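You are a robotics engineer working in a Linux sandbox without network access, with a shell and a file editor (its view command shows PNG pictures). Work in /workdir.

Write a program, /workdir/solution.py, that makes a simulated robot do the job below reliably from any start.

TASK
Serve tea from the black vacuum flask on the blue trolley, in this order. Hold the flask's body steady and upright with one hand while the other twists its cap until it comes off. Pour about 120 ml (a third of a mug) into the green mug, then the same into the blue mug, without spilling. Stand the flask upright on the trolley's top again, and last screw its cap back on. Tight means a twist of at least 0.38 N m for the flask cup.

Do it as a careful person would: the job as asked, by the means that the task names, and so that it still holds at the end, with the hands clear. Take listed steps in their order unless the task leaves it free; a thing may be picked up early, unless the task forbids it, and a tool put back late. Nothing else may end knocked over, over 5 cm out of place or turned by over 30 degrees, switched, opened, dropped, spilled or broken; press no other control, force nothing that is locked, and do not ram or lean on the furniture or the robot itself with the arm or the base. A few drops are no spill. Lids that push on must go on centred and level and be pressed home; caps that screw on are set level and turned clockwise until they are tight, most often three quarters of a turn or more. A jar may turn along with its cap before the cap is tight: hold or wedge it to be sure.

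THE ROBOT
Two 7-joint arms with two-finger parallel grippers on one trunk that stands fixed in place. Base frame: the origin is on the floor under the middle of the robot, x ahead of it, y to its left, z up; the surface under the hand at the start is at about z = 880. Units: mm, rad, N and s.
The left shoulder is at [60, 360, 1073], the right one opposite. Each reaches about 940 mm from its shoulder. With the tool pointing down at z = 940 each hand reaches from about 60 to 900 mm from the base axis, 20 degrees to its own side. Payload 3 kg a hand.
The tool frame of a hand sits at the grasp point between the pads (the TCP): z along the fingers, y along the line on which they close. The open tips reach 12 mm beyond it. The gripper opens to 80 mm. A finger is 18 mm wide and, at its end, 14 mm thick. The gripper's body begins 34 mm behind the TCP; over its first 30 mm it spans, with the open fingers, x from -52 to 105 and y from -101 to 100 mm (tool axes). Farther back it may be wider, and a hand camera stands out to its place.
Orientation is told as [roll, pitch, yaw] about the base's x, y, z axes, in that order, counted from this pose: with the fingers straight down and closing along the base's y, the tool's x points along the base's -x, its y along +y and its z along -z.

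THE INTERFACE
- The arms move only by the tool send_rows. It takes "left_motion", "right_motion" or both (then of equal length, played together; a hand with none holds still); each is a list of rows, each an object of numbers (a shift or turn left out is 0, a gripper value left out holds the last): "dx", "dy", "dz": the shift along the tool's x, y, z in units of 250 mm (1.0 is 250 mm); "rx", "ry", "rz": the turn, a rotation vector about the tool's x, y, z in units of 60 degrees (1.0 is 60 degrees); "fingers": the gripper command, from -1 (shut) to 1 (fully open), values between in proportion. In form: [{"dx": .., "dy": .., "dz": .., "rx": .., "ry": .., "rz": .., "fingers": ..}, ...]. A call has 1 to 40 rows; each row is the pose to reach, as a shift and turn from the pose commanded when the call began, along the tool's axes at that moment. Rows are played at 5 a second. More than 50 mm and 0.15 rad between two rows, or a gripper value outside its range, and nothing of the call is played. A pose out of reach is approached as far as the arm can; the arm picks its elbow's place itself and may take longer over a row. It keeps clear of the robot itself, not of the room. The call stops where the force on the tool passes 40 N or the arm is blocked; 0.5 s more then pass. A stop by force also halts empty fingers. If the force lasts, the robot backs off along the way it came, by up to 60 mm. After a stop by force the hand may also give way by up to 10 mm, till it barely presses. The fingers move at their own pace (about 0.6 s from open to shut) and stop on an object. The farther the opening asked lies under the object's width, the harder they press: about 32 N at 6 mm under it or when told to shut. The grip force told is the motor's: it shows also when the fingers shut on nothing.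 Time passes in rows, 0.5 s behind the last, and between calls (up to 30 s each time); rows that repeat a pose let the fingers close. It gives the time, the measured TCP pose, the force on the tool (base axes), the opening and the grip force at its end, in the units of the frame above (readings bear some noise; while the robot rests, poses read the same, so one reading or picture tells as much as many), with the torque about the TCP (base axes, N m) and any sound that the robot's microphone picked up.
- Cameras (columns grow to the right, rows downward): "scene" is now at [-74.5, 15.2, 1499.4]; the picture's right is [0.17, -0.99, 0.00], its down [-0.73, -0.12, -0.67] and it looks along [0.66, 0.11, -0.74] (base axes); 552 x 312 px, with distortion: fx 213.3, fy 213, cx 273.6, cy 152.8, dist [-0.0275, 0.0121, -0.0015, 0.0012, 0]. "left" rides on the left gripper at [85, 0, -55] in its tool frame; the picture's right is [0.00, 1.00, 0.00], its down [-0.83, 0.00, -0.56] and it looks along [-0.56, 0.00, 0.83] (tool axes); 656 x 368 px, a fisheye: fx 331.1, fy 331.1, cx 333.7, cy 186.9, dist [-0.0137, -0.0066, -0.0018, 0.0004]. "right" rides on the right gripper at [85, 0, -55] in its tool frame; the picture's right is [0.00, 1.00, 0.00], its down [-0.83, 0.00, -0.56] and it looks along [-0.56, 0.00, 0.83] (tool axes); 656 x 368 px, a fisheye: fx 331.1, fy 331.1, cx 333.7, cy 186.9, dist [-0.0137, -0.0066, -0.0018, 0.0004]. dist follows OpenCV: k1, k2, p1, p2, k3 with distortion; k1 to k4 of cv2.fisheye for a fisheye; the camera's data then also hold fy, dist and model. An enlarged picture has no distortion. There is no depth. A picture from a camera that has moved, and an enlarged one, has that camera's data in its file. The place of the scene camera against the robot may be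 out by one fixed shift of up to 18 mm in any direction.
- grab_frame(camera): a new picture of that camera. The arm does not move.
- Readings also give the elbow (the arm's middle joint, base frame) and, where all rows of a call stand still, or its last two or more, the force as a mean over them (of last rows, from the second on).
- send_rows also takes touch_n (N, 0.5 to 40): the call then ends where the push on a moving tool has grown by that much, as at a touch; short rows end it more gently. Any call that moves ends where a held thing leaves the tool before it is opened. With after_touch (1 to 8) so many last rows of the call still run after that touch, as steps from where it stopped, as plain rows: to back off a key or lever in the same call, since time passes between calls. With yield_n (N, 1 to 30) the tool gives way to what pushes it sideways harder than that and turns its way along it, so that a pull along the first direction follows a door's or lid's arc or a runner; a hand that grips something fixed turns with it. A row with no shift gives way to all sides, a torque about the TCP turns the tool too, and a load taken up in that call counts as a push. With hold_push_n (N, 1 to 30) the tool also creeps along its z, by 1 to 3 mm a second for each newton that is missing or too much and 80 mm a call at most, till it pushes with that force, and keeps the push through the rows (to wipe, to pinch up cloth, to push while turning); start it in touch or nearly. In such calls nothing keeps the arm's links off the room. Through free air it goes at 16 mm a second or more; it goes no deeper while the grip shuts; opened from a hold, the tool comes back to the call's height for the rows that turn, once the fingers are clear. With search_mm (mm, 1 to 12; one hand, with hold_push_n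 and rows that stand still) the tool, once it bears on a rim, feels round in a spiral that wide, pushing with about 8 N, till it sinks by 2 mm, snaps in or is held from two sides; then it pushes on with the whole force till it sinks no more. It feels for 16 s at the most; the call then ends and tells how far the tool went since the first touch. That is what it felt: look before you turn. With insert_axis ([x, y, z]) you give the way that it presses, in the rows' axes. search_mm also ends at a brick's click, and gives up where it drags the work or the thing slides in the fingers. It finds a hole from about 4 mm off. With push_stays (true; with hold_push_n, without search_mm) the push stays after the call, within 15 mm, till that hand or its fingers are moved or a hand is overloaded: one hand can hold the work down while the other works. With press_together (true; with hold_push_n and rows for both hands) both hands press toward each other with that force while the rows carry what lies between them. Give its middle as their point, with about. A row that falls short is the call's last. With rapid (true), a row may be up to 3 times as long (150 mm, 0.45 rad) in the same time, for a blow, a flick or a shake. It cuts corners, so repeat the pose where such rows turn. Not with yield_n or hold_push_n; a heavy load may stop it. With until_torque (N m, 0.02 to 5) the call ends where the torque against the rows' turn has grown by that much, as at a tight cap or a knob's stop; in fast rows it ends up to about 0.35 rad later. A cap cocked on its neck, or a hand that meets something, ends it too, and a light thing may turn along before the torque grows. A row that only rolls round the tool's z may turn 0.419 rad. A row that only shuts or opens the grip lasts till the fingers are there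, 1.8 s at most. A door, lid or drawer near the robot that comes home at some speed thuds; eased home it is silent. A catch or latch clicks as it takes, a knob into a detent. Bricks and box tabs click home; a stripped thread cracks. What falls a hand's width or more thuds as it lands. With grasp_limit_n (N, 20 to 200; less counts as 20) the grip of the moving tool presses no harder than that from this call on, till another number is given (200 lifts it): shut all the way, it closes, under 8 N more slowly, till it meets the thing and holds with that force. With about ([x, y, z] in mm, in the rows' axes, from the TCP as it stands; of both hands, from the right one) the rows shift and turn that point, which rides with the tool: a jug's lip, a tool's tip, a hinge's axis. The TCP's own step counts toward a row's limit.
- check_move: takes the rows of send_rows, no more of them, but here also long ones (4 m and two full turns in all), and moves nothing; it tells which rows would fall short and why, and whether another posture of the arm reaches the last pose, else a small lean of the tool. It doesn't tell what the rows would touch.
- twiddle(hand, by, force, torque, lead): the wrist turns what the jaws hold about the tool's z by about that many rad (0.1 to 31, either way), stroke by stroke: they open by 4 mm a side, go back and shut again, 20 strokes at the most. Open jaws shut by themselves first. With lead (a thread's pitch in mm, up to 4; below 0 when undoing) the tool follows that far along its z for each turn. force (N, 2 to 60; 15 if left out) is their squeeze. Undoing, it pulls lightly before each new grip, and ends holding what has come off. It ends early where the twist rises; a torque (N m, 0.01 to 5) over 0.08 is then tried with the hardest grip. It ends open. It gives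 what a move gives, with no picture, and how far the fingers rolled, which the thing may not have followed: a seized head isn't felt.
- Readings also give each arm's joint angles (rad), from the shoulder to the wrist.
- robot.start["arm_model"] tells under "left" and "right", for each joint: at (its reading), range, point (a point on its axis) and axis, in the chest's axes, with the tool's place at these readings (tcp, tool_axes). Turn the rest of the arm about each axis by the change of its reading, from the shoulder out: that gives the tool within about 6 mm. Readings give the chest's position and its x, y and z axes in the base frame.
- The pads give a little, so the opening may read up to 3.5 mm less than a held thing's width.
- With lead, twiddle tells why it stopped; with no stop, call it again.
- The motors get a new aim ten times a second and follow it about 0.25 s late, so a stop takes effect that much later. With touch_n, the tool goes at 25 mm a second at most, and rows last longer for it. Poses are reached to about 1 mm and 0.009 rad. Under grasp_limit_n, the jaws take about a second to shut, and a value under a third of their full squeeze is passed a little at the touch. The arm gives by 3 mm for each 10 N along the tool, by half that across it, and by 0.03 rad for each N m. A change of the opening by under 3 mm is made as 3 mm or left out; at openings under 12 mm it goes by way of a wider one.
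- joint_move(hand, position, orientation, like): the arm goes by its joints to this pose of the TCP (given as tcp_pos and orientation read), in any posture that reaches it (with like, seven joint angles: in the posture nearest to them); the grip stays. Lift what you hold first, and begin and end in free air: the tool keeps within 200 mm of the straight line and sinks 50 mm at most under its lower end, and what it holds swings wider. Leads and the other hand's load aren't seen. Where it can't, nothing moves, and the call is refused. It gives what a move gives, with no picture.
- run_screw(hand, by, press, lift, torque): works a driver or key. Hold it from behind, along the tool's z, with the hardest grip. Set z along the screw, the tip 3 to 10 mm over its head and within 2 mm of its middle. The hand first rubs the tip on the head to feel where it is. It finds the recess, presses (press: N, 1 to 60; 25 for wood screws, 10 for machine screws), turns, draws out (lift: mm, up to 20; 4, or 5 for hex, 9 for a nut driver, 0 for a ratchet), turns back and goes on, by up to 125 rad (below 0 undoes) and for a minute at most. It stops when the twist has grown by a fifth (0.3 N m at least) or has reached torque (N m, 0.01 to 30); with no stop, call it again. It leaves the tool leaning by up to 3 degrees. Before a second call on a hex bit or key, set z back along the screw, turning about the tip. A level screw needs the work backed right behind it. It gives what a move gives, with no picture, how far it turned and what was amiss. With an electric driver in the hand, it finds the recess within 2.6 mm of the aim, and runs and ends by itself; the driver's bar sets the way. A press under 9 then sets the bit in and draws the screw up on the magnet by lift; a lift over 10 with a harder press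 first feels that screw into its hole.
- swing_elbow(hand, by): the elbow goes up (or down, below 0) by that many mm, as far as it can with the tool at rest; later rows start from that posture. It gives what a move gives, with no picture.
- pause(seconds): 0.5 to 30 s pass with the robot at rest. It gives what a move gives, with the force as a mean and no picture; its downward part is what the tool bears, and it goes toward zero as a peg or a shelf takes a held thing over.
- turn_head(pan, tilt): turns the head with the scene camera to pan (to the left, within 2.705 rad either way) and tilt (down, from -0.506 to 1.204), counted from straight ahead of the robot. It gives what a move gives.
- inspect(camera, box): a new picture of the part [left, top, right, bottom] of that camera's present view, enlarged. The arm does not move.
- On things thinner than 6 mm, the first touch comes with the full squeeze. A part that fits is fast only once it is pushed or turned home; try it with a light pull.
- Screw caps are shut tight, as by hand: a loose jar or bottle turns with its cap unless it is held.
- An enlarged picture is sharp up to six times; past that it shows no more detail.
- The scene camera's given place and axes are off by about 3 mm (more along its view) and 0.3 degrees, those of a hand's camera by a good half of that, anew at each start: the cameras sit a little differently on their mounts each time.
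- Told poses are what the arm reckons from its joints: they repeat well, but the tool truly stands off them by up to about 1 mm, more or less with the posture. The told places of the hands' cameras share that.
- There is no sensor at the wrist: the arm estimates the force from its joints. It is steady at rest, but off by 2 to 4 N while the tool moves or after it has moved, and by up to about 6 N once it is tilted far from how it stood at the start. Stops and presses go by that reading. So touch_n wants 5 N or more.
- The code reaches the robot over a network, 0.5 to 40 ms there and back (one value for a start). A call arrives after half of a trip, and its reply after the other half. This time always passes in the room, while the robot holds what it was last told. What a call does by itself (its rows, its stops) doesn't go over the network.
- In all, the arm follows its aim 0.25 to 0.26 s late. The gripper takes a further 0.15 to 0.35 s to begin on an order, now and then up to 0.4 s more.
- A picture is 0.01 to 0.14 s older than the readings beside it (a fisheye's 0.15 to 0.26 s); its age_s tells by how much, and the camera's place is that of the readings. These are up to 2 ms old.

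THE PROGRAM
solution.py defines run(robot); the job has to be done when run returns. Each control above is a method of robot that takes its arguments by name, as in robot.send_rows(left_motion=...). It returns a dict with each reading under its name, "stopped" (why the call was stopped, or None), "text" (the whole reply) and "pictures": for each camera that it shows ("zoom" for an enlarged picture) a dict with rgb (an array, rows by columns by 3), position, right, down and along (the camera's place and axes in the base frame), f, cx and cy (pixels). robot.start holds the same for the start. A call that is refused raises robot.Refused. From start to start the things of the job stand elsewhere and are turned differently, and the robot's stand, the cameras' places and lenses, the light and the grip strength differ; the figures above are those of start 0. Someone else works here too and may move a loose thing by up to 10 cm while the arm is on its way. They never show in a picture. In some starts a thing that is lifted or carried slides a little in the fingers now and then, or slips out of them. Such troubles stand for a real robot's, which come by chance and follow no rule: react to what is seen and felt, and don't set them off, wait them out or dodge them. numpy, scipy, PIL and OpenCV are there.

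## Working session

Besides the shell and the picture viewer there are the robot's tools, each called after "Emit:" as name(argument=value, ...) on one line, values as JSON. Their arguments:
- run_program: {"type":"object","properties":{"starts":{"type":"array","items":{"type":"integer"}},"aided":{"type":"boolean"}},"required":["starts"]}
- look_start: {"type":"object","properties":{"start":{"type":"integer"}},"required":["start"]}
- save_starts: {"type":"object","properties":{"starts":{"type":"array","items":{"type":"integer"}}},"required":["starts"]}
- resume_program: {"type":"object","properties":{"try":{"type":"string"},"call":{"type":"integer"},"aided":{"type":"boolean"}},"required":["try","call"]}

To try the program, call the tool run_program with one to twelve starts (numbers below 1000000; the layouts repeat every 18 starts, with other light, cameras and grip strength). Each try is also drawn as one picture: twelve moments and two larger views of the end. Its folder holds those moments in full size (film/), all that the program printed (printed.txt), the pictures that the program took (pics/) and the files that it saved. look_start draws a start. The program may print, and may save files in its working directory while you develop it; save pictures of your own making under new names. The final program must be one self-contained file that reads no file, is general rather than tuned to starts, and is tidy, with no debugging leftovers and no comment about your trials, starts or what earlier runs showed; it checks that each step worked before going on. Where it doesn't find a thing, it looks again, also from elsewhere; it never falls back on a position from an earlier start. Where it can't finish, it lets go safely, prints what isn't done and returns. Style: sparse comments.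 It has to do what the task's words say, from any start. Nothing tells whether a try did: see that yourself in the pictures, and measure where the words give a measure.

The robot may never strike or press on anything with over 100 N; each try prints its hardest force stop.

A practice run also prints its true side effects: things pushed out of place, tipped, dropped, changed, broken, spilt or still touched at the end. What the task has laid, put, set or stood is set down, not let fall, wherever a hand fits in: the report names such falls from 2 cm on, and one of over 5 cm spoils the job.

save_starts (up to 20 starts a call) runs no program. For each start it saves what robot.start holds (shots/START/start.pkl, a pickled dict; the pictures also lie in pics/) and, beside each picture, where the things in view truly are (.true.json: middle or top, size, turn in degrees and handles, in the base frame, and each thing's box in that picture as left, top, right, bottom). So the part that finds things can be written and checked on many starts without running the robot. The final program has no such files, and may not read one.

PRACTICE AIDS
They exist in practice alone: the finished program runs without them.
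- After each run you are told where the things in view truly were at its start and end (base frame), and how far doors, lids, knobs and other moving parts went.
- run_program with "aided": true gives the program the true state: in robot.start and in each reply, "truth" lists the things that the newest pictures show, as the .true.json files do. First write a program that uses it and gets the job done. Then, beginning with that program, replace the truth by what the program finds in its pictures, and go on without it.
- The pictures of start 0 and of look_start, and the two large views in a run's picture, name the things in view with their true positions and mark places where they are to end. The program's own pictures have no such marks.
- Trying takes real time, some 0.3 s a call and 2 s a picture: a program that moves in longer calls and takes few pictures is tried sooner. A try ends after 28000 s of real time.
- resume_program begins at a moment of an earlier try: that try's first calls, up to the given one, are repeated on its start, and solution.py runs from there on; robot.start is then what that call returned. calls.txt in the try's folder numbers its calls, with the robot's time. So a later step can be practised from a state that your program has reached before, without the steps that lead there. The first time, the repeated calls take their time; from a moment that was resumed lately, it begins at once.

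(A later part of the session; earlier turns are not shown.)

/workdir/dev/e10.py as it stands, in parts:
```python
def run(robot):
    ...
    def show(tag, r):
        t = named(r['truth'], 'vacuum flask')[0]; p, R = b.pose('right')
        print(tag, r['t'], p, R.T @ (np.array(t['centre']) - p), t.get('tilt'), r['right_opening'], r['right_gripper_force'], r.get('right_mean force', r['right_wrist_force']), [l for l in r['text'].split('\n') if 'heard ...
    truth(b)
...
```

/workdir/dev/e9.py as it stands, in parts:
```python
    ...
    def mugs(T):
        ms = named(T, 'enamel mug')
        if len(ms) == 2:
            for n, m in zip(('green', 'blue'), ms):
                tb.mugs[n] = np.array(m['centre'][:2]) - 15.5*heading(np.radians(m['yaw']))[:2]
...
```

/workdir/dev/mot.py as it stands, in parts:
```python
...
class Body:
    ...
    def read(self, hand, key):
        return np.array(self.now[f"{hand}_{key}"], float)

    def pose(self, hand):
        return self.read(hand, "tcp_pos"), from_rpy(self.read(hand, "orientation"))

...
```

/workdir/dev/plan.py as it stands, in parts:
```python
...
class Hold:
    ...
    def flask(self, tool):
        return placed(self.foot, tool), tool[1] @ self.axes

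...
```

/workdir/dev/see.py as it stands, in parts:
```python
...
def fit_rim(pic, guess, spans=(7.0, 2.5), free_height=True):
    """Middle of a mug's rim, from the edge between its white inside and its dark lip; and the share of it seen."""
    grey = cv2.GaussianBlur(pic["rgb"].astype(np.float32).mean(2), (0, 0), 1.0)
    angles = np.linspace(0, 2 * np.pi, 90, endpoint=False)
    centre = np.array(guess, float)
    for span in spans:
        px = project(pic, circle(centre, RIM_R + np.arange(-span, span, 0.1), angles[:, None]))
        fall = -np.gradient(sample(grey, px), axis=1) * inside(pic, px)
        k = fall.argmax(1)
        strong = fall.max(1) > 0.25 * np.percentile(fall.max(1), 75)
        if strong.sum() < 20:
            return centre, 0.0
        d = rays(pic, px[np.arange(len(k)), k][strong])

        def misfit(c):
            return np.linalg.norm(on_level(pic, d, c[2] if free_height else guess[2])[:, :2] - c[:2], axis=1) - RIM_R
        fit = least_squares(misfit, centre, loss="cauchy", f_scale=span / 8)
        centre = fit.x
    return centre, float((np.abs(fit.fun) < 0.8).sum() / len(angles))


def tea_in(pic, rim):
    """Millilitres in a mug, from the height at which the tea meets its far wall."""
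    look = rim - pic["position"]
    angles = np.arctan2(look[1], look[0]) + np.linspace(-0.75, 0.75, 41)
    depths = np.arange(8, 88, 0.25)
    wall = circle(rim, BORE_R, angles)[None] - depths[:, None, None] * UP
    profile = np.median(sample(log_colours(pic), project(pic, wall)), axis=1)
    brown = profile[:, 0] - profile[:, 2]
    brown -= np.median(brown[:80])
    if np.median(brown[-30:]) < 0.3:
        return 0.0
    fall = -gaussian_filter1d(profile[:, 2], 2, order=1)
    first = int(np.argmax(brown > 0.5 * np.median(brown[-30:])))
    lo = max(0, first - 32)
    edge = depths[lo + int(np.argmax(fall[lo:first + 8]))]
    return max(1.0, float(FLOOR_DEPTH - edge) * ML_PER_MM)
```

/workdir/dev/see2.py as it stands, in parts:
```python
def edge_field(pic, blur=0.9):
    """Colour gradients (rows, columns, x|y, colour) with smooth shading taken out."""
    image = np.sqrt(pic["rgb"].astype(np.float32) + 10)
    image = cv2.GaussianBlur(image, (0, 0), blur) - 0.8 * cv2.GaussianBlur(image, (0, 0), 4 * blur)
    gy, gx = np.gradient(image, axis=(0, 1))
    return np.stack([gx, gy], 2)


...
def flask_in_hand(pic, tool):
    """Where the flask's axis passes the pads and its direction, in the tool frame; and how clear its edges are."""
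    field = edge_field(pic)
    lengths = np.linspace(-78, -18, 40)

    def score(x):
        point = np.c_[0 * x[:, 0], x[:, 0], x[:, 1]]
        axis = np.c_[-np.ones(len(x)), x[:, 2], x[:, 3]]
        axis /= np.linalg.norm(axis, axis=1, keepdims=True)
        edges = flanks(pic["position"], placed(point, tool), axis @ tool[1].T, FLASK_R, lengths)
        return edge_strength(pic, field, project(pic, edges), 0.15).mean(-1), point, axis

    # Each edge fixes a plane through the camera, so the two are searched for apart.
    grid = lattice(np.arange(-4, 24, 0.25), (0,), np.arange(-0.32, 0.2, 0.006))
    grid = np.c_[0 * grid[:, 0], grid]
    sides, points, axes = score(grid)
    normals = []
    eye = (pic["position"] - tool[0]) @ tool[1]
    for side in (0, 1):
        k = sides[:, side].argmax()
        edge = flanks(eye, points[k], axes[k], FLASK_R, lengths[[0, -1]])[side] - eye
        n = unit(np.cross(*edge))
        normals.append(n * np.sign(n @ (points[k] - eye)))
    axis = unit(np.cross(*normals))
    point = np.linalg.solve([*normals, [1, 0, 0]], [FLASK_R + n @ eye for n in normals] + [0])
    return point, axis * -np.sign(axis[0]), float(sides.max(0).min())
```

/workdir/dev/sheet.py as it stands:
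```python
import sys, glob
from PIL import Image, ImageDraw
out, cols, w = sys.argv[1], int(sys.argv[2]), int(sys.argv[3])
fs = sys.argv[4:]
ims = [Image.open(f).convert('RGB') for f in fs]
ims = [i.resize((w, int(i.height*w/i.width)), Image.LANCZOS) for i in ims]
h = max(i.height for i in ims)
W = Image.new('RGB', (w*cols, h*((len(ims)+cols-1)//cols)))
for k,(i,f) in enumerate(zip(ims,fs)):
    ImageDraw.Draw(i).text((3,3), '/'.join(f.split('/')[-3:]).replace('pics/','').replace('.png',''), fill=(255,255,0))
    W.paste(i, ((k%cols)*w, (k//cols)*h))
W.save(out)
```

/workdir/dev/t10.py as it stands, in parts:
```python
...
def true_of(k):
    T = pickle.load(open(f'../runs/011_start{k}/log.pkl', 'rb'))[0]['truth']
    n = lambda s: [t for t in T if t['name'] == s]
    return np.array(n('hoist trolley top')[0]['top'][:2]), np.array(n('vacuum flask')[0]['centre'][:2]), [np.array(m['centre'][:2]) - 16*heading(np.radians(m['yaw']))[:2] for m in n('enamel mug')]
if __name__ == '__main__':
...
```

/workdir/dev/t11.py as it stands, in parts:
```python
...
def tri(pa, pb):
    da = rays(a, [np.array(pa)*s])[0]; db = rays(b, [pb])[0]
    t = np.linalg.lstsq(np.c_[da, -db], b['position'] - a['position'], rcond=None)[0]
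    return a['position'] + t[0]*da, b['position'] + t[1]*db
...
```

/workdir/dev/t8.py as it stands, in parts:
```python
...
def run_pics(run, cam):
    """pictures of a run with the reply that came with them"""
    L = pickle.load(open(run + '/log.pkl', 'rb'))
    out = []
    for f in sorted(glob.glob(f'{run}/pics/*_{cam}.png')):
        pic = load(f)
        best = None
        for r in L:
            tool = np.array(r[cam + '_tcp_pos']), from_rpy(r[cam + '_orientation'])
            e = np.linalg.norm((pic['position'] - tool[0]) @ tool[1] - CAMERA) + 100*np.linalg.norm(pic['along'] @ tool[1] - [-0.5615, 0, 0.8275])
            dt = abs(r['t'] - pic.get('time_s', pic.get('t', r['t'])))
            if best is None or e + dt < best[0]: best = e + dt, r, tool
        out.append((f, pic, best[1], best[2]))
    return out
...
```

```bash
cd /workdir/dev; mkdir -p src; cat > src/a_geo.py <<'E'
"""Serves tea from the vacuum flask: the right hand holds and pours, the left works the cap and watches the mugs."""
import cv2
import numpy as np
from scipy.ndimage import gaussian_filter1d, map_coordinates, maximum_filter
from scipy.optimize import least_squares
from scipy.spatial.transform import Rotation

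# Sizes in mm; heights count from a thing's foot.
MAT_HALF, ROUGH_TOP = np.array([284.0, 224.0]), 880.0
FLASK_R, FLASK_H, SHOULDER_H, NECK_R, MOUTH_R = 37.5, 238.0, 185.0, 26.0, 22.5
CAPPED_H, CAP_H, CAP_R = 250.0, 63.0, 36.0
MUG_R, MUG_H, HANDLE_R, HANDLE_H = 43.0, 80.0, 75.0, 74.0
RIM_R, RIM_H, BORE_R, BORE_DEPTH = 41.0, 78.5, 38.5, 72.8
GRIP_H, GRIP_DEPTH, CAP_DEPTH, CLEARANCE = 120.0, 5.5, 26.0, 17.0
PORTION, ML_PER_MM = 120.0, np.pi * BORE_R ** 2 / 1000
FIRST_TILT, LAST_TILT = 50.0, 104.0
COLOURS = ("green", "blue")

UP = np.array([0.0, 0.0, 1.0])
CAMERA = np.array([85.0, 0.0, -55.0])
SIDE_POSTURE = np.array([0.15, 0.17, 0.08, 2.49, 1.77, 1.45, -2.67])


# Geometry. A pose is a position and a matrix whose columns are the axes.

def unit(v):
    return v / np.linalg.norm(v, axis=-1, keepdims=True)


def apart(a, b):
    return float(np.linalg.norm(a - b))


def heading(angle):
    return np.array([np.cos(angle), np.sin(angle), 0.0])


def bearing_of(v):
    return float(np.arctan2(v[1], v[0]))


def wrapped(angle):
    return (angle + np.pi) % (2 * np.pi) - np.pi


def spin(axis, angle):
    x, y, z = axis
    k = np.array([[0, -z, y], [z, 0, -x], [-y, x, 0]])
    return np.eye(3) + np.sin(angle) * k + (1 - np.cos(angle)) * (k @ k)


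def rotvec(R):
    return Rotation.from_matrix(R).as_rotvec()


def side_axes(azimuth):
    z = heading(azimuth)
    return np.c_[-UP, np.cross(z, -UP), z]


def down_axes(azimuth):
    x = heading(azimuth)
    return np.c_[x, np.cross(-UP, x), -UP]


def placed(points, pose):
    return points @ pose[1].T + pose[0]


def raised(pose, height):
    return pose[0] + height * UP, pose[1]


def upright(xy, z, azimuth):
    return np.r_[xy, z], spin(UP, azimuth)


def lattice(*values):
    return np.stack(np.meshgrid(*values, indexing="ij"), -1).reshape(-1, len(values)).astype(float)


def around(span, step):
    return np.arange(-span, span + step / 2, step)


def circle(centre, radius, angles):
    radius, angles = np.broadcast_arrays(radius, angles)
    return centre + np.stack([radius * np.cos(angles), radius * np.sin(angles), 0 * angles], -1)


def full_turn(n):
    return np.arange(n) * 2 * np.pi / n


def rings(radii_heights, n):
    return np.vstack([circle(h * UP, r, full_turn(n)) for r, h in radii_heights])


def gap_between(a, b):
    """Distance and angle between two poses."""
    return apart(a[0], b[0]), float(np.linalg.norm(rotvec(b[1] @ a[1].T)))


def steps(a, b, mm, rad):
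    distance, angle = gap_between(a, b)
    n = max(1, int(np.ceil(max(distance / mm, angle / rad))))
    turn = rotvec(b[1] @ a[1].T)
    return [(a[0] + s * (b[0] - a[0]), Rotation.from_rotvec(s * turn).as_matrix() @ a[1])
            for s in np.arange(1, n + 1) / n]
E
cat > src/b_vis.py <<'E'


# Pictures

def project(pic, points):
    d = points - pic["position"]
    x, y, z = d @ pic["right"], d @ pic["down"], d @ pic["along"]
    if pic.get("model") == "fisheye":
        r = np.hypot(x, y) + 1e-9
        angle = np.arctan2(r, z)
        s = angle * np.polyval([*pic["dist"][::-1], 1], angle * angle) / r
        u, v = x * s, y * s
    else:
        u, v = x / np.maximum(z, 1e-3), y / np.maximum(z, 1e-3)
        if pic.get("model") == "radial":
            k1, k2, p1, p2, k3 = pic["dist"]
            r2 = u * u + v * v
            g = np.polyval([k3, k2, k1, 1], r2)
            u, v = u * g + 2 * p1 * u * v + p2 * (r2 + 2 * u * u), v * g + p1 * (r2 + 2 * v * v) + 2 * p2 * u * v
    return np.stack([pic["cx"] + pic["f"] * u, pic["cy"] + pic.get("fy", pic["f"]) * v], -1)


def inside(pic, px):
    return ((px > 2) & (px < np.array(pic["rgb"].shape[1::-1]) - 3)).all(-1)


def sample(image, px):
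    planes = image.reshape(*image.shape[:2], -1)
    where = px.reshape(-1, 2).T[::-1]
    values = [map_coordinates(planes[..., k], where, order=1, mode="nearest") for k in range(planes.shape[2])]
    return np.stack(values, -1).reshape(*px.shape[:-1], *image.shape[2:])


def log_colours(pic, blur=0.8):
    return np.log(cv2.GaussianBlur(pic["rgb"].astype(np.float32), (0, 0), blur) + 8)


def level_view(pic, centre, half, step):
    """The picture as a map of a level square: its points, their log colours and which of them are in view."""
    side = around(half, step)
    points = (centre + lattice(side, side, [0])).reshape(len(side), len(side), 3)
    px = project(pic, points)
    return points, sample(log_colours(pic), px), inside(pic, px)


def edge_field(pic, blur=0.9):
    """Colour gradients (rows, columns, x|y, colour) with smooth shading taken out."""
    image = np.sqrt(pic["rgb"].astype(np.float32) + 10)
    image = cv2.GaussianBlur(image, (0, 0), blur) - 0.8 * cv2.GaussianBlur(image, (0, 0), 4 * blur)
    return np.stack(np.gradient(image, axis=(0, 1))[::-1], 2)


def edge_strength(pic, field, curves, soft):
    """How clearly, from 0 to 1, an edge of the picture runs along each of the curves (..., points, 3)."""
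    px = project(pic, curves)
    along = unit(np.gradient(px, axis=-2) + 1e-9)
    g = sample(field, px)
    across = np.linalg.norm(g[..., 0, :] * along[..., 1:] - g[..., 1, :] * along[..., :1], axis=-1)
    lengthwise = np.linalg.norm(g[..., 0, :] * along[..., :1] + g[..., 1, :] * along[..., 1:], axis=-1)
    clear = np.maximum(0, across - lengthwise)
    return (clear / (clear + soft) * inside(pic, px)).mean(-1)


def flanks(eye, points, axes, radius, lengths):
    """The two outline edges of cylinders as seen from the eye: (cylinder, side, length, 3)."""
    w = points - eye
    w = w - (w * axes).sum(-1, keepdims=True) * axes
    s = np.minimum(radius / np.linalg.norm(w, axis=-1, keepdims=True), 0.99)
    back, out = -radius * s * unit(w), radius * np.sqrt(1 - s * s) * np.cross(axes, unit(w))
    ends = np.stack([points + back + out, points + back - out], -2)
    return ends[..., None, :] + lengths[:, None] * np.broadcast_to(axes, points.shape)[..., None, None, :]


def far_arcs(eye, centres, radius, spread):
    """Arcs of level circles on the side away from the eye, or with a negative radius on the near side."""
    away = np.arctan2(centres[:, 1] - eye[1], centres[:, 0] - eye[0])
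    return circle(centres[:, None], radius, away[:, None] + np.linspace(-spread, spread, 15))


def mount_shift(pic, tool, opening):
    """How far a hand camera sits from its nominal place, from the edges of the pads in its picture."""
    s = np.linspace(0.12, 0.88, 10)[:, None]
    corner = np.array([11.25, opening / 2 + 7.8, -6.05])
    one = np.stack([corner + s * [0, 0, 16.7], corner + s[::-1] * [-18, 0, 0]])
    edges = np.concatenate([one, one[:, ::-1] * [1, -1, 1]])
    grey = np.sqrt(cv2.GaussianBlur(pic["rgb"].astype(np.float32).mean(2), (0, 0), 1.0) + 5)
    slope = np.dstack(np.gradient(grey)[::-1])
    best = np.zeros(3)
    for span, step in ((7, 0.5), (0.6, 0.1)):
        shifts = best + lattice(*[around(span, step)] * 3)
        px = project(pic, placed(edges - shifts[:, None, None], tool))
        along, g = unit(px[..., -1, :] - px[..., 0, :]), sample(slope, px).mean(-2)
        clear = np.sqrt(np.maximum(g[..., 1] * along[..., 0] - g[..., 0] * along[..., 1], 0))
        k = clear.sum(1).argmax()
        best = shifts[k]
    return best if clear[k].min() > 0.5 else None


def trolley_in(pic, near, half):
    """Middle and turn of the trolley's top, from the blue rim round its mat."""
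    points, colours, seen = level_view(pic, near, half, 3.0)
    blue = (np.clip(2 * (colours[..., 2] - colours[..., :2].max(-1)), 0, 1) * seen).astype(np.float32)
    side = around(384, 3.0)
    cells = lattice(side, side).reshape(len(side), len(side), 2)
    best = 0.3, None
    for turn in np.radians(around(30, 2)):
        out = (np.abs(cells @ spin(UP, turn)[:2, :2]) - MAT_HALF).max(-1)
        rim, mat = np.abs(out - 5) < 5, np.abs(out + 7) < 5
        fit = cv2.filter2D(blue, -1, (rim / rim.sum() - mat / mat.sum()).astype(np.float32), borderType=0)
        if fit.max() > best[0]:
            best = fit.max(), (points.reshape(-1, 3)[fit.argmax(), :2], turn)
    return best[1]


def fit_rim(pic, guess, free_height=False):
    """Middle of a mug's rim, from the edge between its white inside and its dark lip; and the share of it seen."""
    grey = cv2.GaussianBlur(pic["rgb"].astype(np.float32).mean(2), (0, 0), 0.9)
    angles, centre, eye = full_turn(90), guess, pic["position"]
    for span in (7.0, 2.5):
        spokes = circle(centre, RIM_R + around(span, 0.1), angles[:, None])
        px = project(pic, spokes)
        fall = -np.gradient(sample(grey, px), axis=1) * inside(pic, px)
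        strong = fall.max(1) > max(0.1, 0.2 * np.percentile(fall.max(1), 75))
        if strong.sum() < 20:
            return centre, 0.0
        rays = spokes[np.arange(len(angles)), fall.argmax(1)][strong] - eye

        def misfit(c):
            level = eye + rays * ((c[2] if free_height else guess[2]) - eye[2]) / rays[:, 2:]
            return np.linalg.norm(level[:, :2] - c[:2], axis=1) - RIM_R
        fit = least_squares(misfit, centre, loss="cauchy", f_scale=span / 8)
        centre = np.r_[fit.x[:2], fit.x[2] if free_height else guess[2]]
    return centre, float((np.abs(fit.fun) < 1.2).sum() / len(angles))


def mugs_in(pic, near, half):
    """The middles of the mugs' rims by colour, at the height of near and within half of it."""
    points, colours, seen = level_view(pic, near, half + 50, 2.0)
    light = colours.min(-1)

    def shifted(radius, angle):
        return np.roll(light, np.round(-radius / 2 * heading(angle)[:2]).astype(int), (0, 1))
    drops = [shifted(36, a) - np.minimum(shifted(43, a), shifted(46, a)) for a in full_turn(24)]
    score = np.clip(drops, -0.2, 0.6).mean(0) * seen
    peaks = (score == maximum_filter(score, 25)) & (score > 0.25)
    found = {}
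    for guess in points[peaks][np.argsort(-score[peaks])[:6]]:
        centre, share = fit_rim(pic, guess)
        px = project(pic, circle(centre, np.arange(45, 75, 2.0), full_turn(90)[:, None]))
        r, g, b = np.moveaxis(sample(log_colours(pic), px), -1, 0)
        tints = {"green": ((g - r > 0.3) & (g - b > 0.25)).mean(), "blue": ((g - r > 0.3) & (b - g > 0.3)).mean()}
        colour = max(tints, key=tints.get)
        if share > 0.55 and tints[colour] > 0.015:
            found.setdefault(colour, centre)
    return found


def dark_and_grey(pic, points):
    colours = sample(log_colours(pic, 1.5), project(pic, points))
    return ((colours.max(-1) < np.log(150)) & (np.ptp(colours, axis=-1) < 0.3)).mean(-1)


def flask_from_above(pic, feet):
    """Which of the feet the capped flask stands on, by its outline, and how well that fits."""
    field, eye = edge_field(pic), pic["position"]
    for _ in range(2):
        feet = feet[dark_and_grey(pic, feet[:, None] + np.linspace(20, 235, 12)[:, None] * UP) > 0.9]
        if not len(feet):
            return None, 0.0
        sides = edge_strength(pic, field, flanks(eye, feet, UP, FLASK_R - 0.5, np.linspace(15, 235, 20)), 0.1)
        crown = edge_strength(pic, field, far_arcs(eye, feet + (CAPPED_H - 4) * UP, CAP_R - 3, 1.2), 0.1)
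        score = (sides.sum(1) + sides.min(1) + 2 * crown) / 5
        best = feet[score.argmax()]
        feet = best + lattice(around(6, 1), around(6, 1), [0])
    return best, float(score.max())


def flask_ahead(pic, guess, span):
    """Foot of the standing flask, from its two edges in the picture of a hand that faces it, and how well they fit."""
    field, eye = edge_field(pic), pic["position"]
    reach = apart(guess[:2], eye[:2])
    heights = eye[2] - guess[2] + np.linspace(0.12, 0.85, 24) * min(reach, 170)
    for step in (max(0.5, span / 70), 0.25):
        feet = guess + lattice(around(span, step), around(span, step), [0])
        feet = feet[np.linalg.norm((feet - eye)[:, :2], axis=1) > FLASK_R + 12]
        sides = edge_strength(pic, field, flanks(eye, feet, UP, FLASK_R, heights), 0.3)
        score = sides.prod(1) ** 0.5 * dark_and_grey(pic, feet[:, None] + heights[::4, None] * UP)
        guess, span = feet[score.argmax()], 4.0
    return guess, float(score.max())


def flask_in_hand(pic, tool):
    """Where the flask's axis passes the pads and its direction, in the tool frame; and how clear its edges are."""
    lengths = np.linspace(-78, -18, 40)
    depths, leans = lattice(np.arange(-4, 24, 0.25), np.arange(-0.32, 0.2, 0.006)).T
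    points, axes = depths[:, None] * UP, unit(leans[:, None] * UP - [1, 0, 0])
    eye = (pic["position"] - tool[0]) @ tool[1]
    edges = flanks(eye, points, axes, FLASK_R, lengths)
    sides = edge_strength(pic, edge_field(pic), placed(edges, tool), 0.15)
    # Each edge fixes a plane through the camera that touches the flask.
    normals = []
    for side, k in enumerate(sides.argmax(0)):
        n = unit(np.cross(*(edges[k, side, [0, -1]] - eye)))
        normals.append(n * np.sign(n @ (points[k] - eye)))
    axis = unit(np.cross(*normals))
    point = np.linalg.solve([*normals, [1, 0, 0]], [FLASK_R + n @ eye for n in normals] + [0])
    return point, -np.sign(axis[0]) * axis, float(sides.max(0).min())


def tea_in(pic, rim):
    """Millilitres in a mug, from the height at which the tea meets its far wall."""
    angles = bearing_of(rim - pic["position"]) + np.linspace(-0.75, 0.75, 41)
    depths = np.arange(8, 88, 0.25)
    wall = circle(rim, BORE_R, angles)[None] - depths[:, None, None] * UP
    profile = np.median(sample(log_colours(pic, 1.0), project(pic, wall)), axis=1)
    brown = profile[:, 0] - profile[:, 2]
    brown -= np.median(brown[:80])
    if np.median(brown[-30:]) < 0.3:
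        return 0.0
    fall = -gaussian_filter1d(profile[:, 2], 2, order=1)
    first = int(np.argmax(brown > 0.5 * np.median(brown[-30:])))
    lo = max(0, first - 32)
    edge = depths[lo + int(np.argmax(fall[lo:first + 8]))]
    return max(1.0, float(BORE_DEPTH - edge) * ML_PER_MM)
E
cat > h.py <<'E'
import pickle, time, glob, json, os, sys
from PIL import Image, ImageDraw
HERE = os.path.dirname(os.path.abspath(__file__))
for f in sorted(glob.glob(HERE + '/src/[a-c]_*.py')): exec(open(f).read())
np.set_printoptions(precision=2, suppress=True, linewidth=220)
def from_rpy(rpy): return Rotation.from_euler("xyz", rpy).as_matrix() @ np.diag([-1., 1, -1])
def load(path):
    path = path.replace('.png','').replace('.json','')
    pic = {k:(np.array(v) if isinstance(v,list) else v) for k,v in json.load(open(path+'.json')).items()}
    pic['rgb'] = np.array(Image.open(path+'.png').convert('RGB'))
    return pic
def tool_of(r, h): return np.array(r[h + '_tcp_pos']), from_rpy(r[h + '_orientation'])
def log_of(run): return pickle.load(open(run + '/log.pkl', 'rb'))
def true_of(k):
    T = json.load(open(f'{HERE}/../shots/{k%18}/pics/000_scene.true.json')); T = T if isinstance(T, list) else T['things']
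    n = lambda s: [t for t in T if t['name'] == s]
    return np.array(n('hoist trolley top')[0]['top'][:2]), np.array(n('vacuum flask')[0]['centre'][:2]), [np.array(m['centre'][:2]) - 16*heading(np.radians(m['yaw']))[:2] for m in n('enamel mug')]
_sh = {}
def shift_of(run, h):
    if (run, h) not in _sh:
        r = log_of(run)[0]; tool = tool_of(r, h); pic = load(f'{run}/pics/000_{h}'); pic['position'] = placed(CAMERA, tool)
        _sh[run, h] = mount_shift(pic, tool, r[h + '_opening'])
    return _sh[run, h]
def hand_pic(run, f, h, L=None):
    """calibrated picture, with the reply whose pose fits it best"""
    L = L or log_of(run); pic = load(f)
    def e(r):
        t = tool_of(r, h); return np.linalg.norm((pic['position'] - t[0]) @ t[1] - CAMERA) + 100*np.linalg.norm(pic['along'] @ t[1] - [-0.5615, 0, 0.8275]) + 100*np.linalg.norm(pic['right'] @ t[1] - [0, 1, 0])
    r = min(L, key=e); tool = tool_of(r, h); pic['position'] = placed(CAMERA + shift_of(run, h), tool)
    return pic, r, tool
E
cat > t12.py <<'E'
from h import *
for k in range(1, 13):
    run = f'../runs/011_start{k}'; c, f, ms = true_of(k)
    t = time.time()
    z = load(run + '/pics/003_zoom'); s = load(run + '/pics/002_scene')
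    tr = trolley_in(s, np.array([650, 0, 880.]), 600); t1 = time.time() - t
    pic, r, tool = hand_pic(run, run + '/pics/008_left', 'left')
    tl = trolley_in(pic, np.r_[tr[0], 880], 390)
    t = time.time(); m = mugs_in(pic, np.r_[tr[0], 961.5], 310); t2 = time.time() - t
    t = time.time(); feet = np.r_[tr[0], 883] + lattice(around(290, 4), around(230, 4), [0]); fs, sc = flask_from_above(z, feet); t3 = time.time() - t
    fl, scl = flask_from_above(pic, feet)
    print(k, shift_of(run, 'left'), shift_of(run, 'right'), 'trolley', tr[0] - c, np.degrees(tr[1]), tl[0] - c, np.degrees(tl[1]), 'mugs', [m[n][:2] - ms[i] if n in m else None for i, n in enumerate(COLOURS)], 'flask', fs[:2] - f, round(sc, 2), fl[:2] - f, round(scl, 2), np.round([t1, t2, t3], 1))
E
python3 t12.py
```

```text
1 [ 0.2  0.2 -0.7] [-1.3 -0.8  1.3] trolley [  5. -10.] 0.0 [-1.  2.] 0.0 mugs [array([0.18, 1.73]), None] flask [-8. -9.] 0.75 [2. 4.] 0.7 [0.4 0.1 0.1]
2 [-0.2 -2.1  1. ] [ 0.5 -0.3  0.9] trolley [ 1. -5.] 0.0 [1. 1.] 0.0 mugs [None, None] flask [-2. -4.] 0.79 [5. 4.] 0.66 [0.4 0.1 0.1]
3 [-1.2 -0.6 -1.1] [ 0.8 -0.4 -0.9] trolley [ 3. -9.] 0.0 [0. 3.] 0.0 mugs [array([-0.91,  2.35]), None] flask [-10.  -3.] 0.75 [4. 7.] 0.66 [0.4 0.1 0.2]
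4 [2.  0.7 0.9] [-0.  -0.   1.4] trolley [ 7. -4.] 0.0 [ 1. -1.] 0.0 mugs [None, None] flask [ 0. -1.] 0.81 [4. 5.] 0.56 [0.4 0.1 0.1]
5 [-1.8  0.8  1.7] [ 2.1 -0.6 -0.8] trolley [0. 5.] 0.0 [ 0. -1.] 0.0 mugs [None, array([-4.2 ,  2.43])] flask [-11.  11.] 0.7 [-14. -20.] 0.56 [0.4 0.1 0.1]
6 [ 1.7 -1.1 -3. ] [-1.   1.5  0.8] trolley [-1. 11.] 0.0 [-1.  2.] 0.0 mugs [array([-1.25,  2.33]), array([-2.42,  2.61])] flask [-8. 12.] 0.75 [1. 6.] 0.79 [0.4 0.2 0.1]
7 [-0.2  0.4 -0.7] [-0.7 -2.1  0.1] trolley [-4.  8.] 0.0 [-1.  2.] 0.0 mugs [array([-3.01,  1.81]), array([-0.59,  2.51])] flask [-14.   8.] 0.74 [-1.  4.] 0.67 [0.4 0.1 0.2]
8 [0.7 0.9 1.2] [ 2.3 -0.4 -4. ] trolley [ 2. -7.] 0.0 [-1.  2.] 0.0 mugs [array([-0.69,  0.82]), array([-2.08,  0.4 ])] flask [-9. -3.] 0.78 [-1.  0.] 0.71 [0.4 0.1 0.1]
9 [ 1.4  2.1 -1. ] [ 2.1 -2.8 -0.5] trolley [ 0. 14.] 0.0 [-3.  2.] 0.0 mugs [None, None] flask [-6. 11.] 0.81 [-1.  3.] 0.71 [0.4 0.1 0.1]
10 [-0.1  0.6  0.5] [-1.3  0.5  0.1] trolley [14. -2.] 0.0 [-1.  1.] 0.0 mugs [None, None] flask [ 7. -1.] 0.73 [-1.  4.] 0.82 [0.4 0.1 0.1]
11 [0.2 1.1 0.3] [-0.5 -0.5  2. ] trolley [11. -3.] 0.0 [2. 0.] 0.0 mugs [None, None] flask [ 6. -2.] 0.88 [ 8. 16.] 0.62 [0.4 0.1 0.1]
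12 [-1.3 -0.7 -1.4] [-1.3 -0.3  1.5] trolley [ 9. -4.] 0.0 [ 0. -1.] 0.0 mugs [None, array([-2.23,  0.73])] flask [ 29. -10.] 0.7 [-2. -2.] 0.73 [0.4 0.1 0.1]
```

```bash
cd /workdir/dev; cat > t13.py <<'E'
from h import *
for k in range(1, 13):
    run = f'../runs/011_start{k}'; c, f, ms = true_of(k)
    pic, r, tool = hand_pic(run, run + '/pics/008_left', 'left')
    near = np.r_[c, 961.5]
    points, colours, seen = level_view(pic, near, 360, 2.0)
    light = colours.min(-1)
    def shifted(radius, angle):
        return np.roll(light, np.round(-radius / 2 * heading(angle)[:2]).astype(int), (0, 1))
    drops = [shifted(36, a) - np.minimum(shifted(43, a), shifted(46, a)) for a in full_turn(24)]
    score = np.clip(drops, -0.2, 0.6).mean(0) * seen
    peaks = (score == maximum_filter(score, 25)) & (score > 0.15)
    o = np.argsort(-score[peaks])[:4]
    for guess, s in zip(points[peaks][o], score[peaks][o]):
        centre, share = fit_rim(pic, guess); c2, s2 = fit_rim(pic, guess, True)
        px = project(pic, circle(centre, np.arange(45, 75, 2.0), full_turn(90)[:, None]))
        r, g, b = np.moveaxis(sample(log_colours(pic), px), -1, 0)
        print(k, round(s, 2), [round(apart(guess[:2], m)) for m in ms], round(share, 2), round(s2, 2), c2[2].round(1), ((g - r > 0.3) & (g - b > 0.25)).mean().round(3), ((g - r > 0.3) & (b - g > 0.3)).mean().round(3))
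E
python3 t13.py
```

```text
1 0.59 [212, 3] 0.48 0.99 972.5 0.0 0.009
1 0.57 [4, 205] 0.62 0.97 971.1 0.182 0.0
1 0.31 [332, 462] 0.21 0.27 941.1 0.0 0.0
1 0.25 [497, 547] 0.17 0.19 1035.7 0.0 0.0
2 0.59 [3, 182] 0.51 1.0 973.1 0.161 0.0
2 0.58 [179, 1] 0.47 0.69 976.6 0.0 0.201
2 0.34 [347, 285] 0.31 0.36 1035.3 0.0 0.0
2 0.26 [445, 283] 0.14 0.0 1394.3 0.0 0.0
3 0.58 [355, 2] 0.49 0.93 977.7 0.0 0.124
3 0.51 [3, 353] 0.62 0.77 974.1 0.221 0.0
3 0.33 [299, 437] 0.2 0.23 964.1 0.0 0.0
3 0.29 [334, 469] 0.26 0.27 964.1 0.0 0.0
4 0.59 [353, 2] 0.53 0.82 977.4 0.0 0.184
4 0.56 [5, 352] 0.52 0.89 974.9 0.204 0.0
4 0.33 [297, 471] 0.31 0.34 920.1 0.0 0.0
4 0.26 [317, 313] 0.24 0.28 1070.2 0.0 0.0
5 0.59 [292, 3] 0.58 0.91 972.6 0.0 0.184
5 0.59 [3, 294] 0.49 0.94 974.1 0.135 0.0
5 0.29 [124, 379] 0.2 0.19 971.5 0.0 0.0
5 0.27 [167, 455] 0.18 0.14 928.8 0.0 0.0
6 0.56 [3, 198] 0.59 0.82 973.8 0.232 0.0
6 0.42 [194, 4] 0.68 0.63 963.2 0.0 0.209
6 0.33 [196, 294] 0.21 0.21 963.2 0.0 0.0
6 0.3 [268, 414] 0.22 0.29 941.0 0.0 0.0
7 0.6 [259, 3] 0.6 1.0 972.9 0.0 0.065
7 0.59 [3, 258] 0.57 0.96 973.9 0.176 0.0
7 0.31 [298, 552] 0.23 0.26 951.8 0.0 0.0
7 0.25 [248, 388] 0.2 0.0 1397.0 0.0 0.0
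8 0.59 [183, 2] 0.6 0.89 971.5 0.0 0.156
8 0.59 [1, 183] 0.6 0.88 971.9 0.207 0.0
8 0.33 [309, 339] 0.26 0.32 959.6 0.0 0.0
8 0.32 [357, 438] 0.28 0.3 937.2 0.0 0.0
9 0.6 [1, 233] 0.51 0.99 975.0 0.056 0.0
9 0.59 [230, 3] 0.49 0.9 976.2 0.0 0.195
9 0.29 [293, 384] 0.2 0.2 996.7 0.0 0.0
9 0.27 [310, 489] 0.14 0.24 931.4 0.0 0.0
10 0.6 [4, 196] 0.51 0.97 975.6 0.089 0.0
10 0.57 [192, 2] 0.41 0.97 977.6 0.0 0.156
10 0.31 [343, 306] 0.22 0.0 1396.6 0.0 0.0
10 0.3 [382, 450] 0.26 0.3 943.7 0.0 0.0
11 0.6 [165, 3] 0.54 0.98 974.2 0.0 0.072
11 0.58 [3, 159] 0.51 0.88 972.4 0.236 0.0
11 0.28 [275, 436] 0.3 0.31 930.9 0.0 0.0
11 0.24 [218, 350] 0.14 0.22 1109.3 0.0 0.0
12 0.58 [4, 339] 0.57 0.97 972.5 0.135 0.0
12 0.37 [338, 4] 0.7 0.96 969.5 0.0 0.195
12 0.28 [162, 503] 0.17 0.24 916.0 0.0 0.0
12 0.27 [230, 520] 0.14 0.19 938.1 0.0 0.0
```

```bash
cd /workdir/dev; python3 - <<'E'
s = open('src/b_vis.py').read()
old = s[s.index('def fit_rim'):s.index('def dark_and_grey')]
new = '''def fit_rim(pic, centre):
    """Middle of a mug's rim, from the edge between its white inside and its dark lip; and the share of it seen."""
    grey = cv2.GaussianBlur(pic["rgb"].astype(np.float32).mean(2), (0, 0), 0.9)
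    angles, eye = full_turn(90), pic["position"]
    for span in (7.0, 2.5):
        spokes = circle(centre, RIM_R + around(span, 0.1), angles[:, None])
        px = project(pic, spokes)
        fall = -np.gradient(sample(grey, px), axis=1) * inside(pic, px)
        strong = fall.max(1) > max(0.1, 0.2 * np.percentile(fall.max(1), 75))
        if strong.sum() < 20:
            return centre, 0.0
        edge = spokes[np.arange(len(angles)), fall.argmax(1)][strong]
        fit = least_squares(lambda c: np.linalg.norm(at_height(eye, edge, c[2]) - c, axis=1) - RIM_R,
                            centre, loss="cauchy", f_scale=span / 8)
        centre = fit.x
    return centre, float((np.abs(fit.fun) < 1.0).sum() / len(angles))


def mugs_in(pic, near, half):
    """The middles of the mugs' rims by colour, at the height of near and within half of it."""
    points, colours, seen = level_view(pic, near, half + 50, 2.0)
    light = colours.min(-1)

    def shifted(radius, angle):
        return np.roll(light, np.round(-radius / 2 * heading(angle)[:2]).astype(int), (0, 1))
    drops = [shifted(36, a) - np.minimum(shifted(43, a), shifted(46, a)) for a in full_turn(24)]
    score = np.clip(drops, -0.2, 0.6).mean(0) * seen
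    peaks = (score == maximum_filter(score, 25)) & (score > 0.25)
    found = {}
    for guess in points[peaks][np.argsort(-score[peaks])[:6]]:
        centre, share = fit_rim(pic, guess)
        px = project(pic, circle(centre, np.arange(45, 75, 2.0), full_turn(90)[:, None]))
        r, g, b = np.moveaxis(sample(log_colours(pic), px), -1, 0)
        tints = {"green": ((g - r > 0.3) & (g - b > 0.25)).mean(), "blue": ((g - r > 0.3) & (b - g > 0.3)).mean()}
        colour = max(tints, key=tints.get)
        if share > 0.5 and abs(centre[2] - near[2]) < 35 and tints[colour] > 0.005:
            found.setdefault(colour, at_height(pic["position"], centre, near[2]))
    return found


'''
s = s.replace(old, new).replace('''def inside(pic, px):''', '''def at_height(eye, points, z):
    return eye + (points - eye) * (z - eye[2]) / (points[..., 2:] - eye[2])


def inside(pic, px):''')
open('src/b_vis.py', 'w').write(s)
s = open('src/a_geo.py').read().replace('RIM_R, RIM_H, BORE_R, BORE_DEPTH = 41.0', 'RIM_R, RIM_H, BORE_R, BORE_DEPTH = 41.0')
E
cat > t14.py <<'E'
from h import *
for k in range(1, 13):
    run = f'../runs/011_start{k}'; c, f, ms = true_of(k); L = log_of(run)
    fs = sorted(glob.glob(run + '/pics/*_left.png'))
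    out = []
    for fn in fs[1:]:
        pic, r, tool = hand_pic(run, fn, 'left', L)
        m = mugs_in(pic, np.r_[c, 961.5], 310)
        out.append(fn[-12:-9] + ' ' + ' '.join(n[0] + str((m[n][:2] - ms[i]).round(0)) for i, n in enumerate(COLOURS) if n in m))
    print(k, ' | '.join(out))
    out = []
    for j, fn in enumerate(sorted(glob.glob(run + '/pics/*_right.png'))[1:5]):
        pic, r, tool = hand_pic(run, fn, 'right', L); t = time.time()
        foot, s = flask_ahead(pic, np.r_[f + (20 if j == 0 else 4), 883], 130 if j == 0 else 25)
        out.append(f'{(foot - np.r_[f, 883]) @ tool[1][:, 1:]} {s:.2f} {time.time() - t:.1f}s')
    pt, ax, s = flask_in_hand(pic, tool)
    print('     ', ' | '.join(out), '| hand', pt[1:] - ((np.r_[f, 1008] - tool[0]) @ tool[1])[1:], np.degrees(ax[1:]), round(s, 2))
E
python3 t14.py
```

```text
1 008 g[0. 1.] b[1. 1.] | 027 g[ 2. -0.] | 052 g[ 1. -3.] | 057 g[0. 1.] b[1. 1.] | 069 g[-1. -0.] b[-0. -1.] | 137 g[1. 1.] b[1. 1.] | 149 g[1. 2.] b[2. 1.] | 216 g[ 2. -1.]
      [-1.4  3.9] 0.68 0.4s | [-0.75  2.  ] 0.66 0.2s | [-0.   1.5] 0.68 0.2s | [0. 0.] 0.75 0.2s | hand [-0.1  -0.37] [-0.14 -0.28] 0.86
2 008 g[1. 2.] b[1. 2.] | 027  | 053 g[-0. -1.] | 058 g[2. 3.] | 070 g[1. 2.] | 149 g[1. 3.] | 160 b[-0.  1.] | 220 
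      [-0.18  2.04] 0.60 0.4s | [-0.18  2.51] 0.66 0.2s | [0. 0.] 0.75 0.2s | [-6.03 -7.43] 0.57 0.2s | hand [-0.34 -0.11] [-0.28  0.23] 0.78
3 008 g[1. 1.] b[1. 2.] | 027 g[-0. -0.] | 052  | 057 g[0. 2.] b[0. 2.] | 069 g[-2.  1.] | 142 g[2. 3.] b[1. 2.] | 154 g[2. 1.] b[1. 1.] | 221 
      [-68.3  -45.11] 0.68 0.4s | [-0.75  2.75] 0.66 0.2s | [-0.5  1. ] 0.72 0.2s | [0.25 0.25] 0.74 0.2s | hand [-0.1  -0.34] [-0.52 -0.78] 0.84
4 008 g[2. 2.] b[-1.  1.] | 027  | 052  | 057 g[1. 1.] b[-0.  2.] | 069 g[1. 1.] b[-1.  1.] | 142 g[1. 2.] b[-0.  2.] | 153 g[3. 1.] b[-1.  2.]
      [-76.85  11.42] 0.63 0.4s | [0.42 2.27] 0.56 0.2s | [ -8.21 -23.41] 0.60 0.2s | [-0.03  0.56] 0.60 0.2s | hand [ 0.15 -0.33] [ 0.41 -0.97] 0.69
5 008 g[-0.  1.] b[-3.  3.] | 028  | 053  | 058 g[-0.  1.] | 070 g[-1.  1.] b[-4.  3.]
      [ 0.81 12.18] 0.61 0.4s | [ -4.92 -15.76] 0.67 0.2s | [-0.37  0.42] 0.70 0.2s | [0.18 0.31] 0.58 0.2s | hand [0.18 0.3 ] [-0.   -0.11] 0.73
6 008 g[0. 3.] b[-2.  2.] | 027  | 052 b[-3. -2.] | 057  | 068 g[0. 1.] b[-2.  3.] | 164  | 175 g[1. 0.] b[-1.  1.]
      [-1.17  5.5 ] 0.64 0.4s | [-0.75  3.5 ] 0.66 0.2s | [-0.   -0.25] 0.55 0.2s | [0.75 0.  ] 0.58 0.2s | hand [0.52 0.02] [-0.28 -0.13] 0.73
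7 008 g[-2.  2.] b[-2.  2.] | 027 g[0. 1.] | 052 g[ 0. -2.] | 057 g[-1.  2.] b[-1.  2.] | 069 g[-2.  1.] b[-2.  1.] | 133 g[-1.  2.] b[-1.  2.] | 145 g[-0.  2.] b[1. 2.]
      [-1.44  5.39] 0.67 0.4s | [ 0.   -1.25] 0.56 0.2s | [-0.49  1.  ] 0.60 0.2s | [ 0.25 -0.25] 0.60 0.2s | hand [ 0.33 -0.25] [-0.    0.23] 0.79
8 008 g[-2.  1.] b[-1.  0.] | 027 b[ 0. -0.] | 052  | 057 g[-2.  1.] b[-1.  0.] | 068 g[-1. -0.] | 141 b[-1.  0.] | 152 b[-1.  0.] | 217 
      [-1.66  2.39] 0.65 0.4s | [-1.12  1.41] 0.65 0.2s | [-0.54  0.45] 0.59 0.2s | [-2.88 -4.51] 0.61 0.2s | hand [-0.  -0.1] [0.26 0.57] 0.73
9 008 g[-1.  0.] b[-3.  2.] | 027  | 052 b[-2. -3.] | 057 g[-1.  0.] | 068 g[-0.  0.]
      [-1.34  4.69] 0.70 0.4s | [-1.22  2.4 ] 0.70 0.2s | [-0.86  1.18] 0.61 0.2s | [-0.23 -0.27] 0.66 0.2s | hand [ 0.24 -0.29] [-0.13  0.08] 0.74
10 008 g[1. 2.] b[-1.  2.] | 027  | 062  | 067 g[1. 2.] | 079  | 171 g[1. 2.] | 181 g[2. 2.] | 219 b[-0.  1.]
      [-1.42  3.79] 0.61 0.4s | [-1.26  1.49] 0.63 0.2s | [-0.75  1.5 ] 0.51 0.2s | [-0.25  0.  ] 0.65 0.2s | hand [-0.22  0.13] [0.4  0.07] 0.74
11 008 g[-0.  2.] b[1. 1.] | 027  | 052  | 057 g[-0.  2.] b[1. 1.] | 068 g[-1.  2.] b[-0.  1.] | 132 g[1. 4.] b[1. 2.] | 144 b[1. 1.] | 208 
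      [84.52 71.73] 0.69 0.4s | [-0.35  3.11] 0.50 0.2s | [  5.86 -18.79] 0.53 0.2s | [-0.35  0.06] 0.60 0.2s | hand [-0.51 -0.14] [-0.29 -0.11] 0.63
12 008 g[0. 2.] b[-2.  1.] | 027  | 052  | 057 g[0. 2.] b[-2.  1.] | 069 g[-1.  2.] b[-3.  1.] | 142 g[0. 2.] b[-2.  1.] | 154 b[-2. -0.] | 213 
      [-66.16 -45.67] 0.60 0.4s | [-0.  -0.5] 0.64 0.2s | [-0.    0.75] 0.72 0.2s | [0.25 0.5 ] 0.63 0.2s | hand [0.51 0.9 ] [0.28 0.23] 0.76
```

```bash
cd /workdir; fs=""; for k in 2 3 4 5 8 11; do fs="$fs $(ls runs/011_start$k/pics/*_right.png | sed -n '2,5p')"; done; python3 dev/sheet.py pics/s1.png 4 490 $fs
```

```text
(no output)
```

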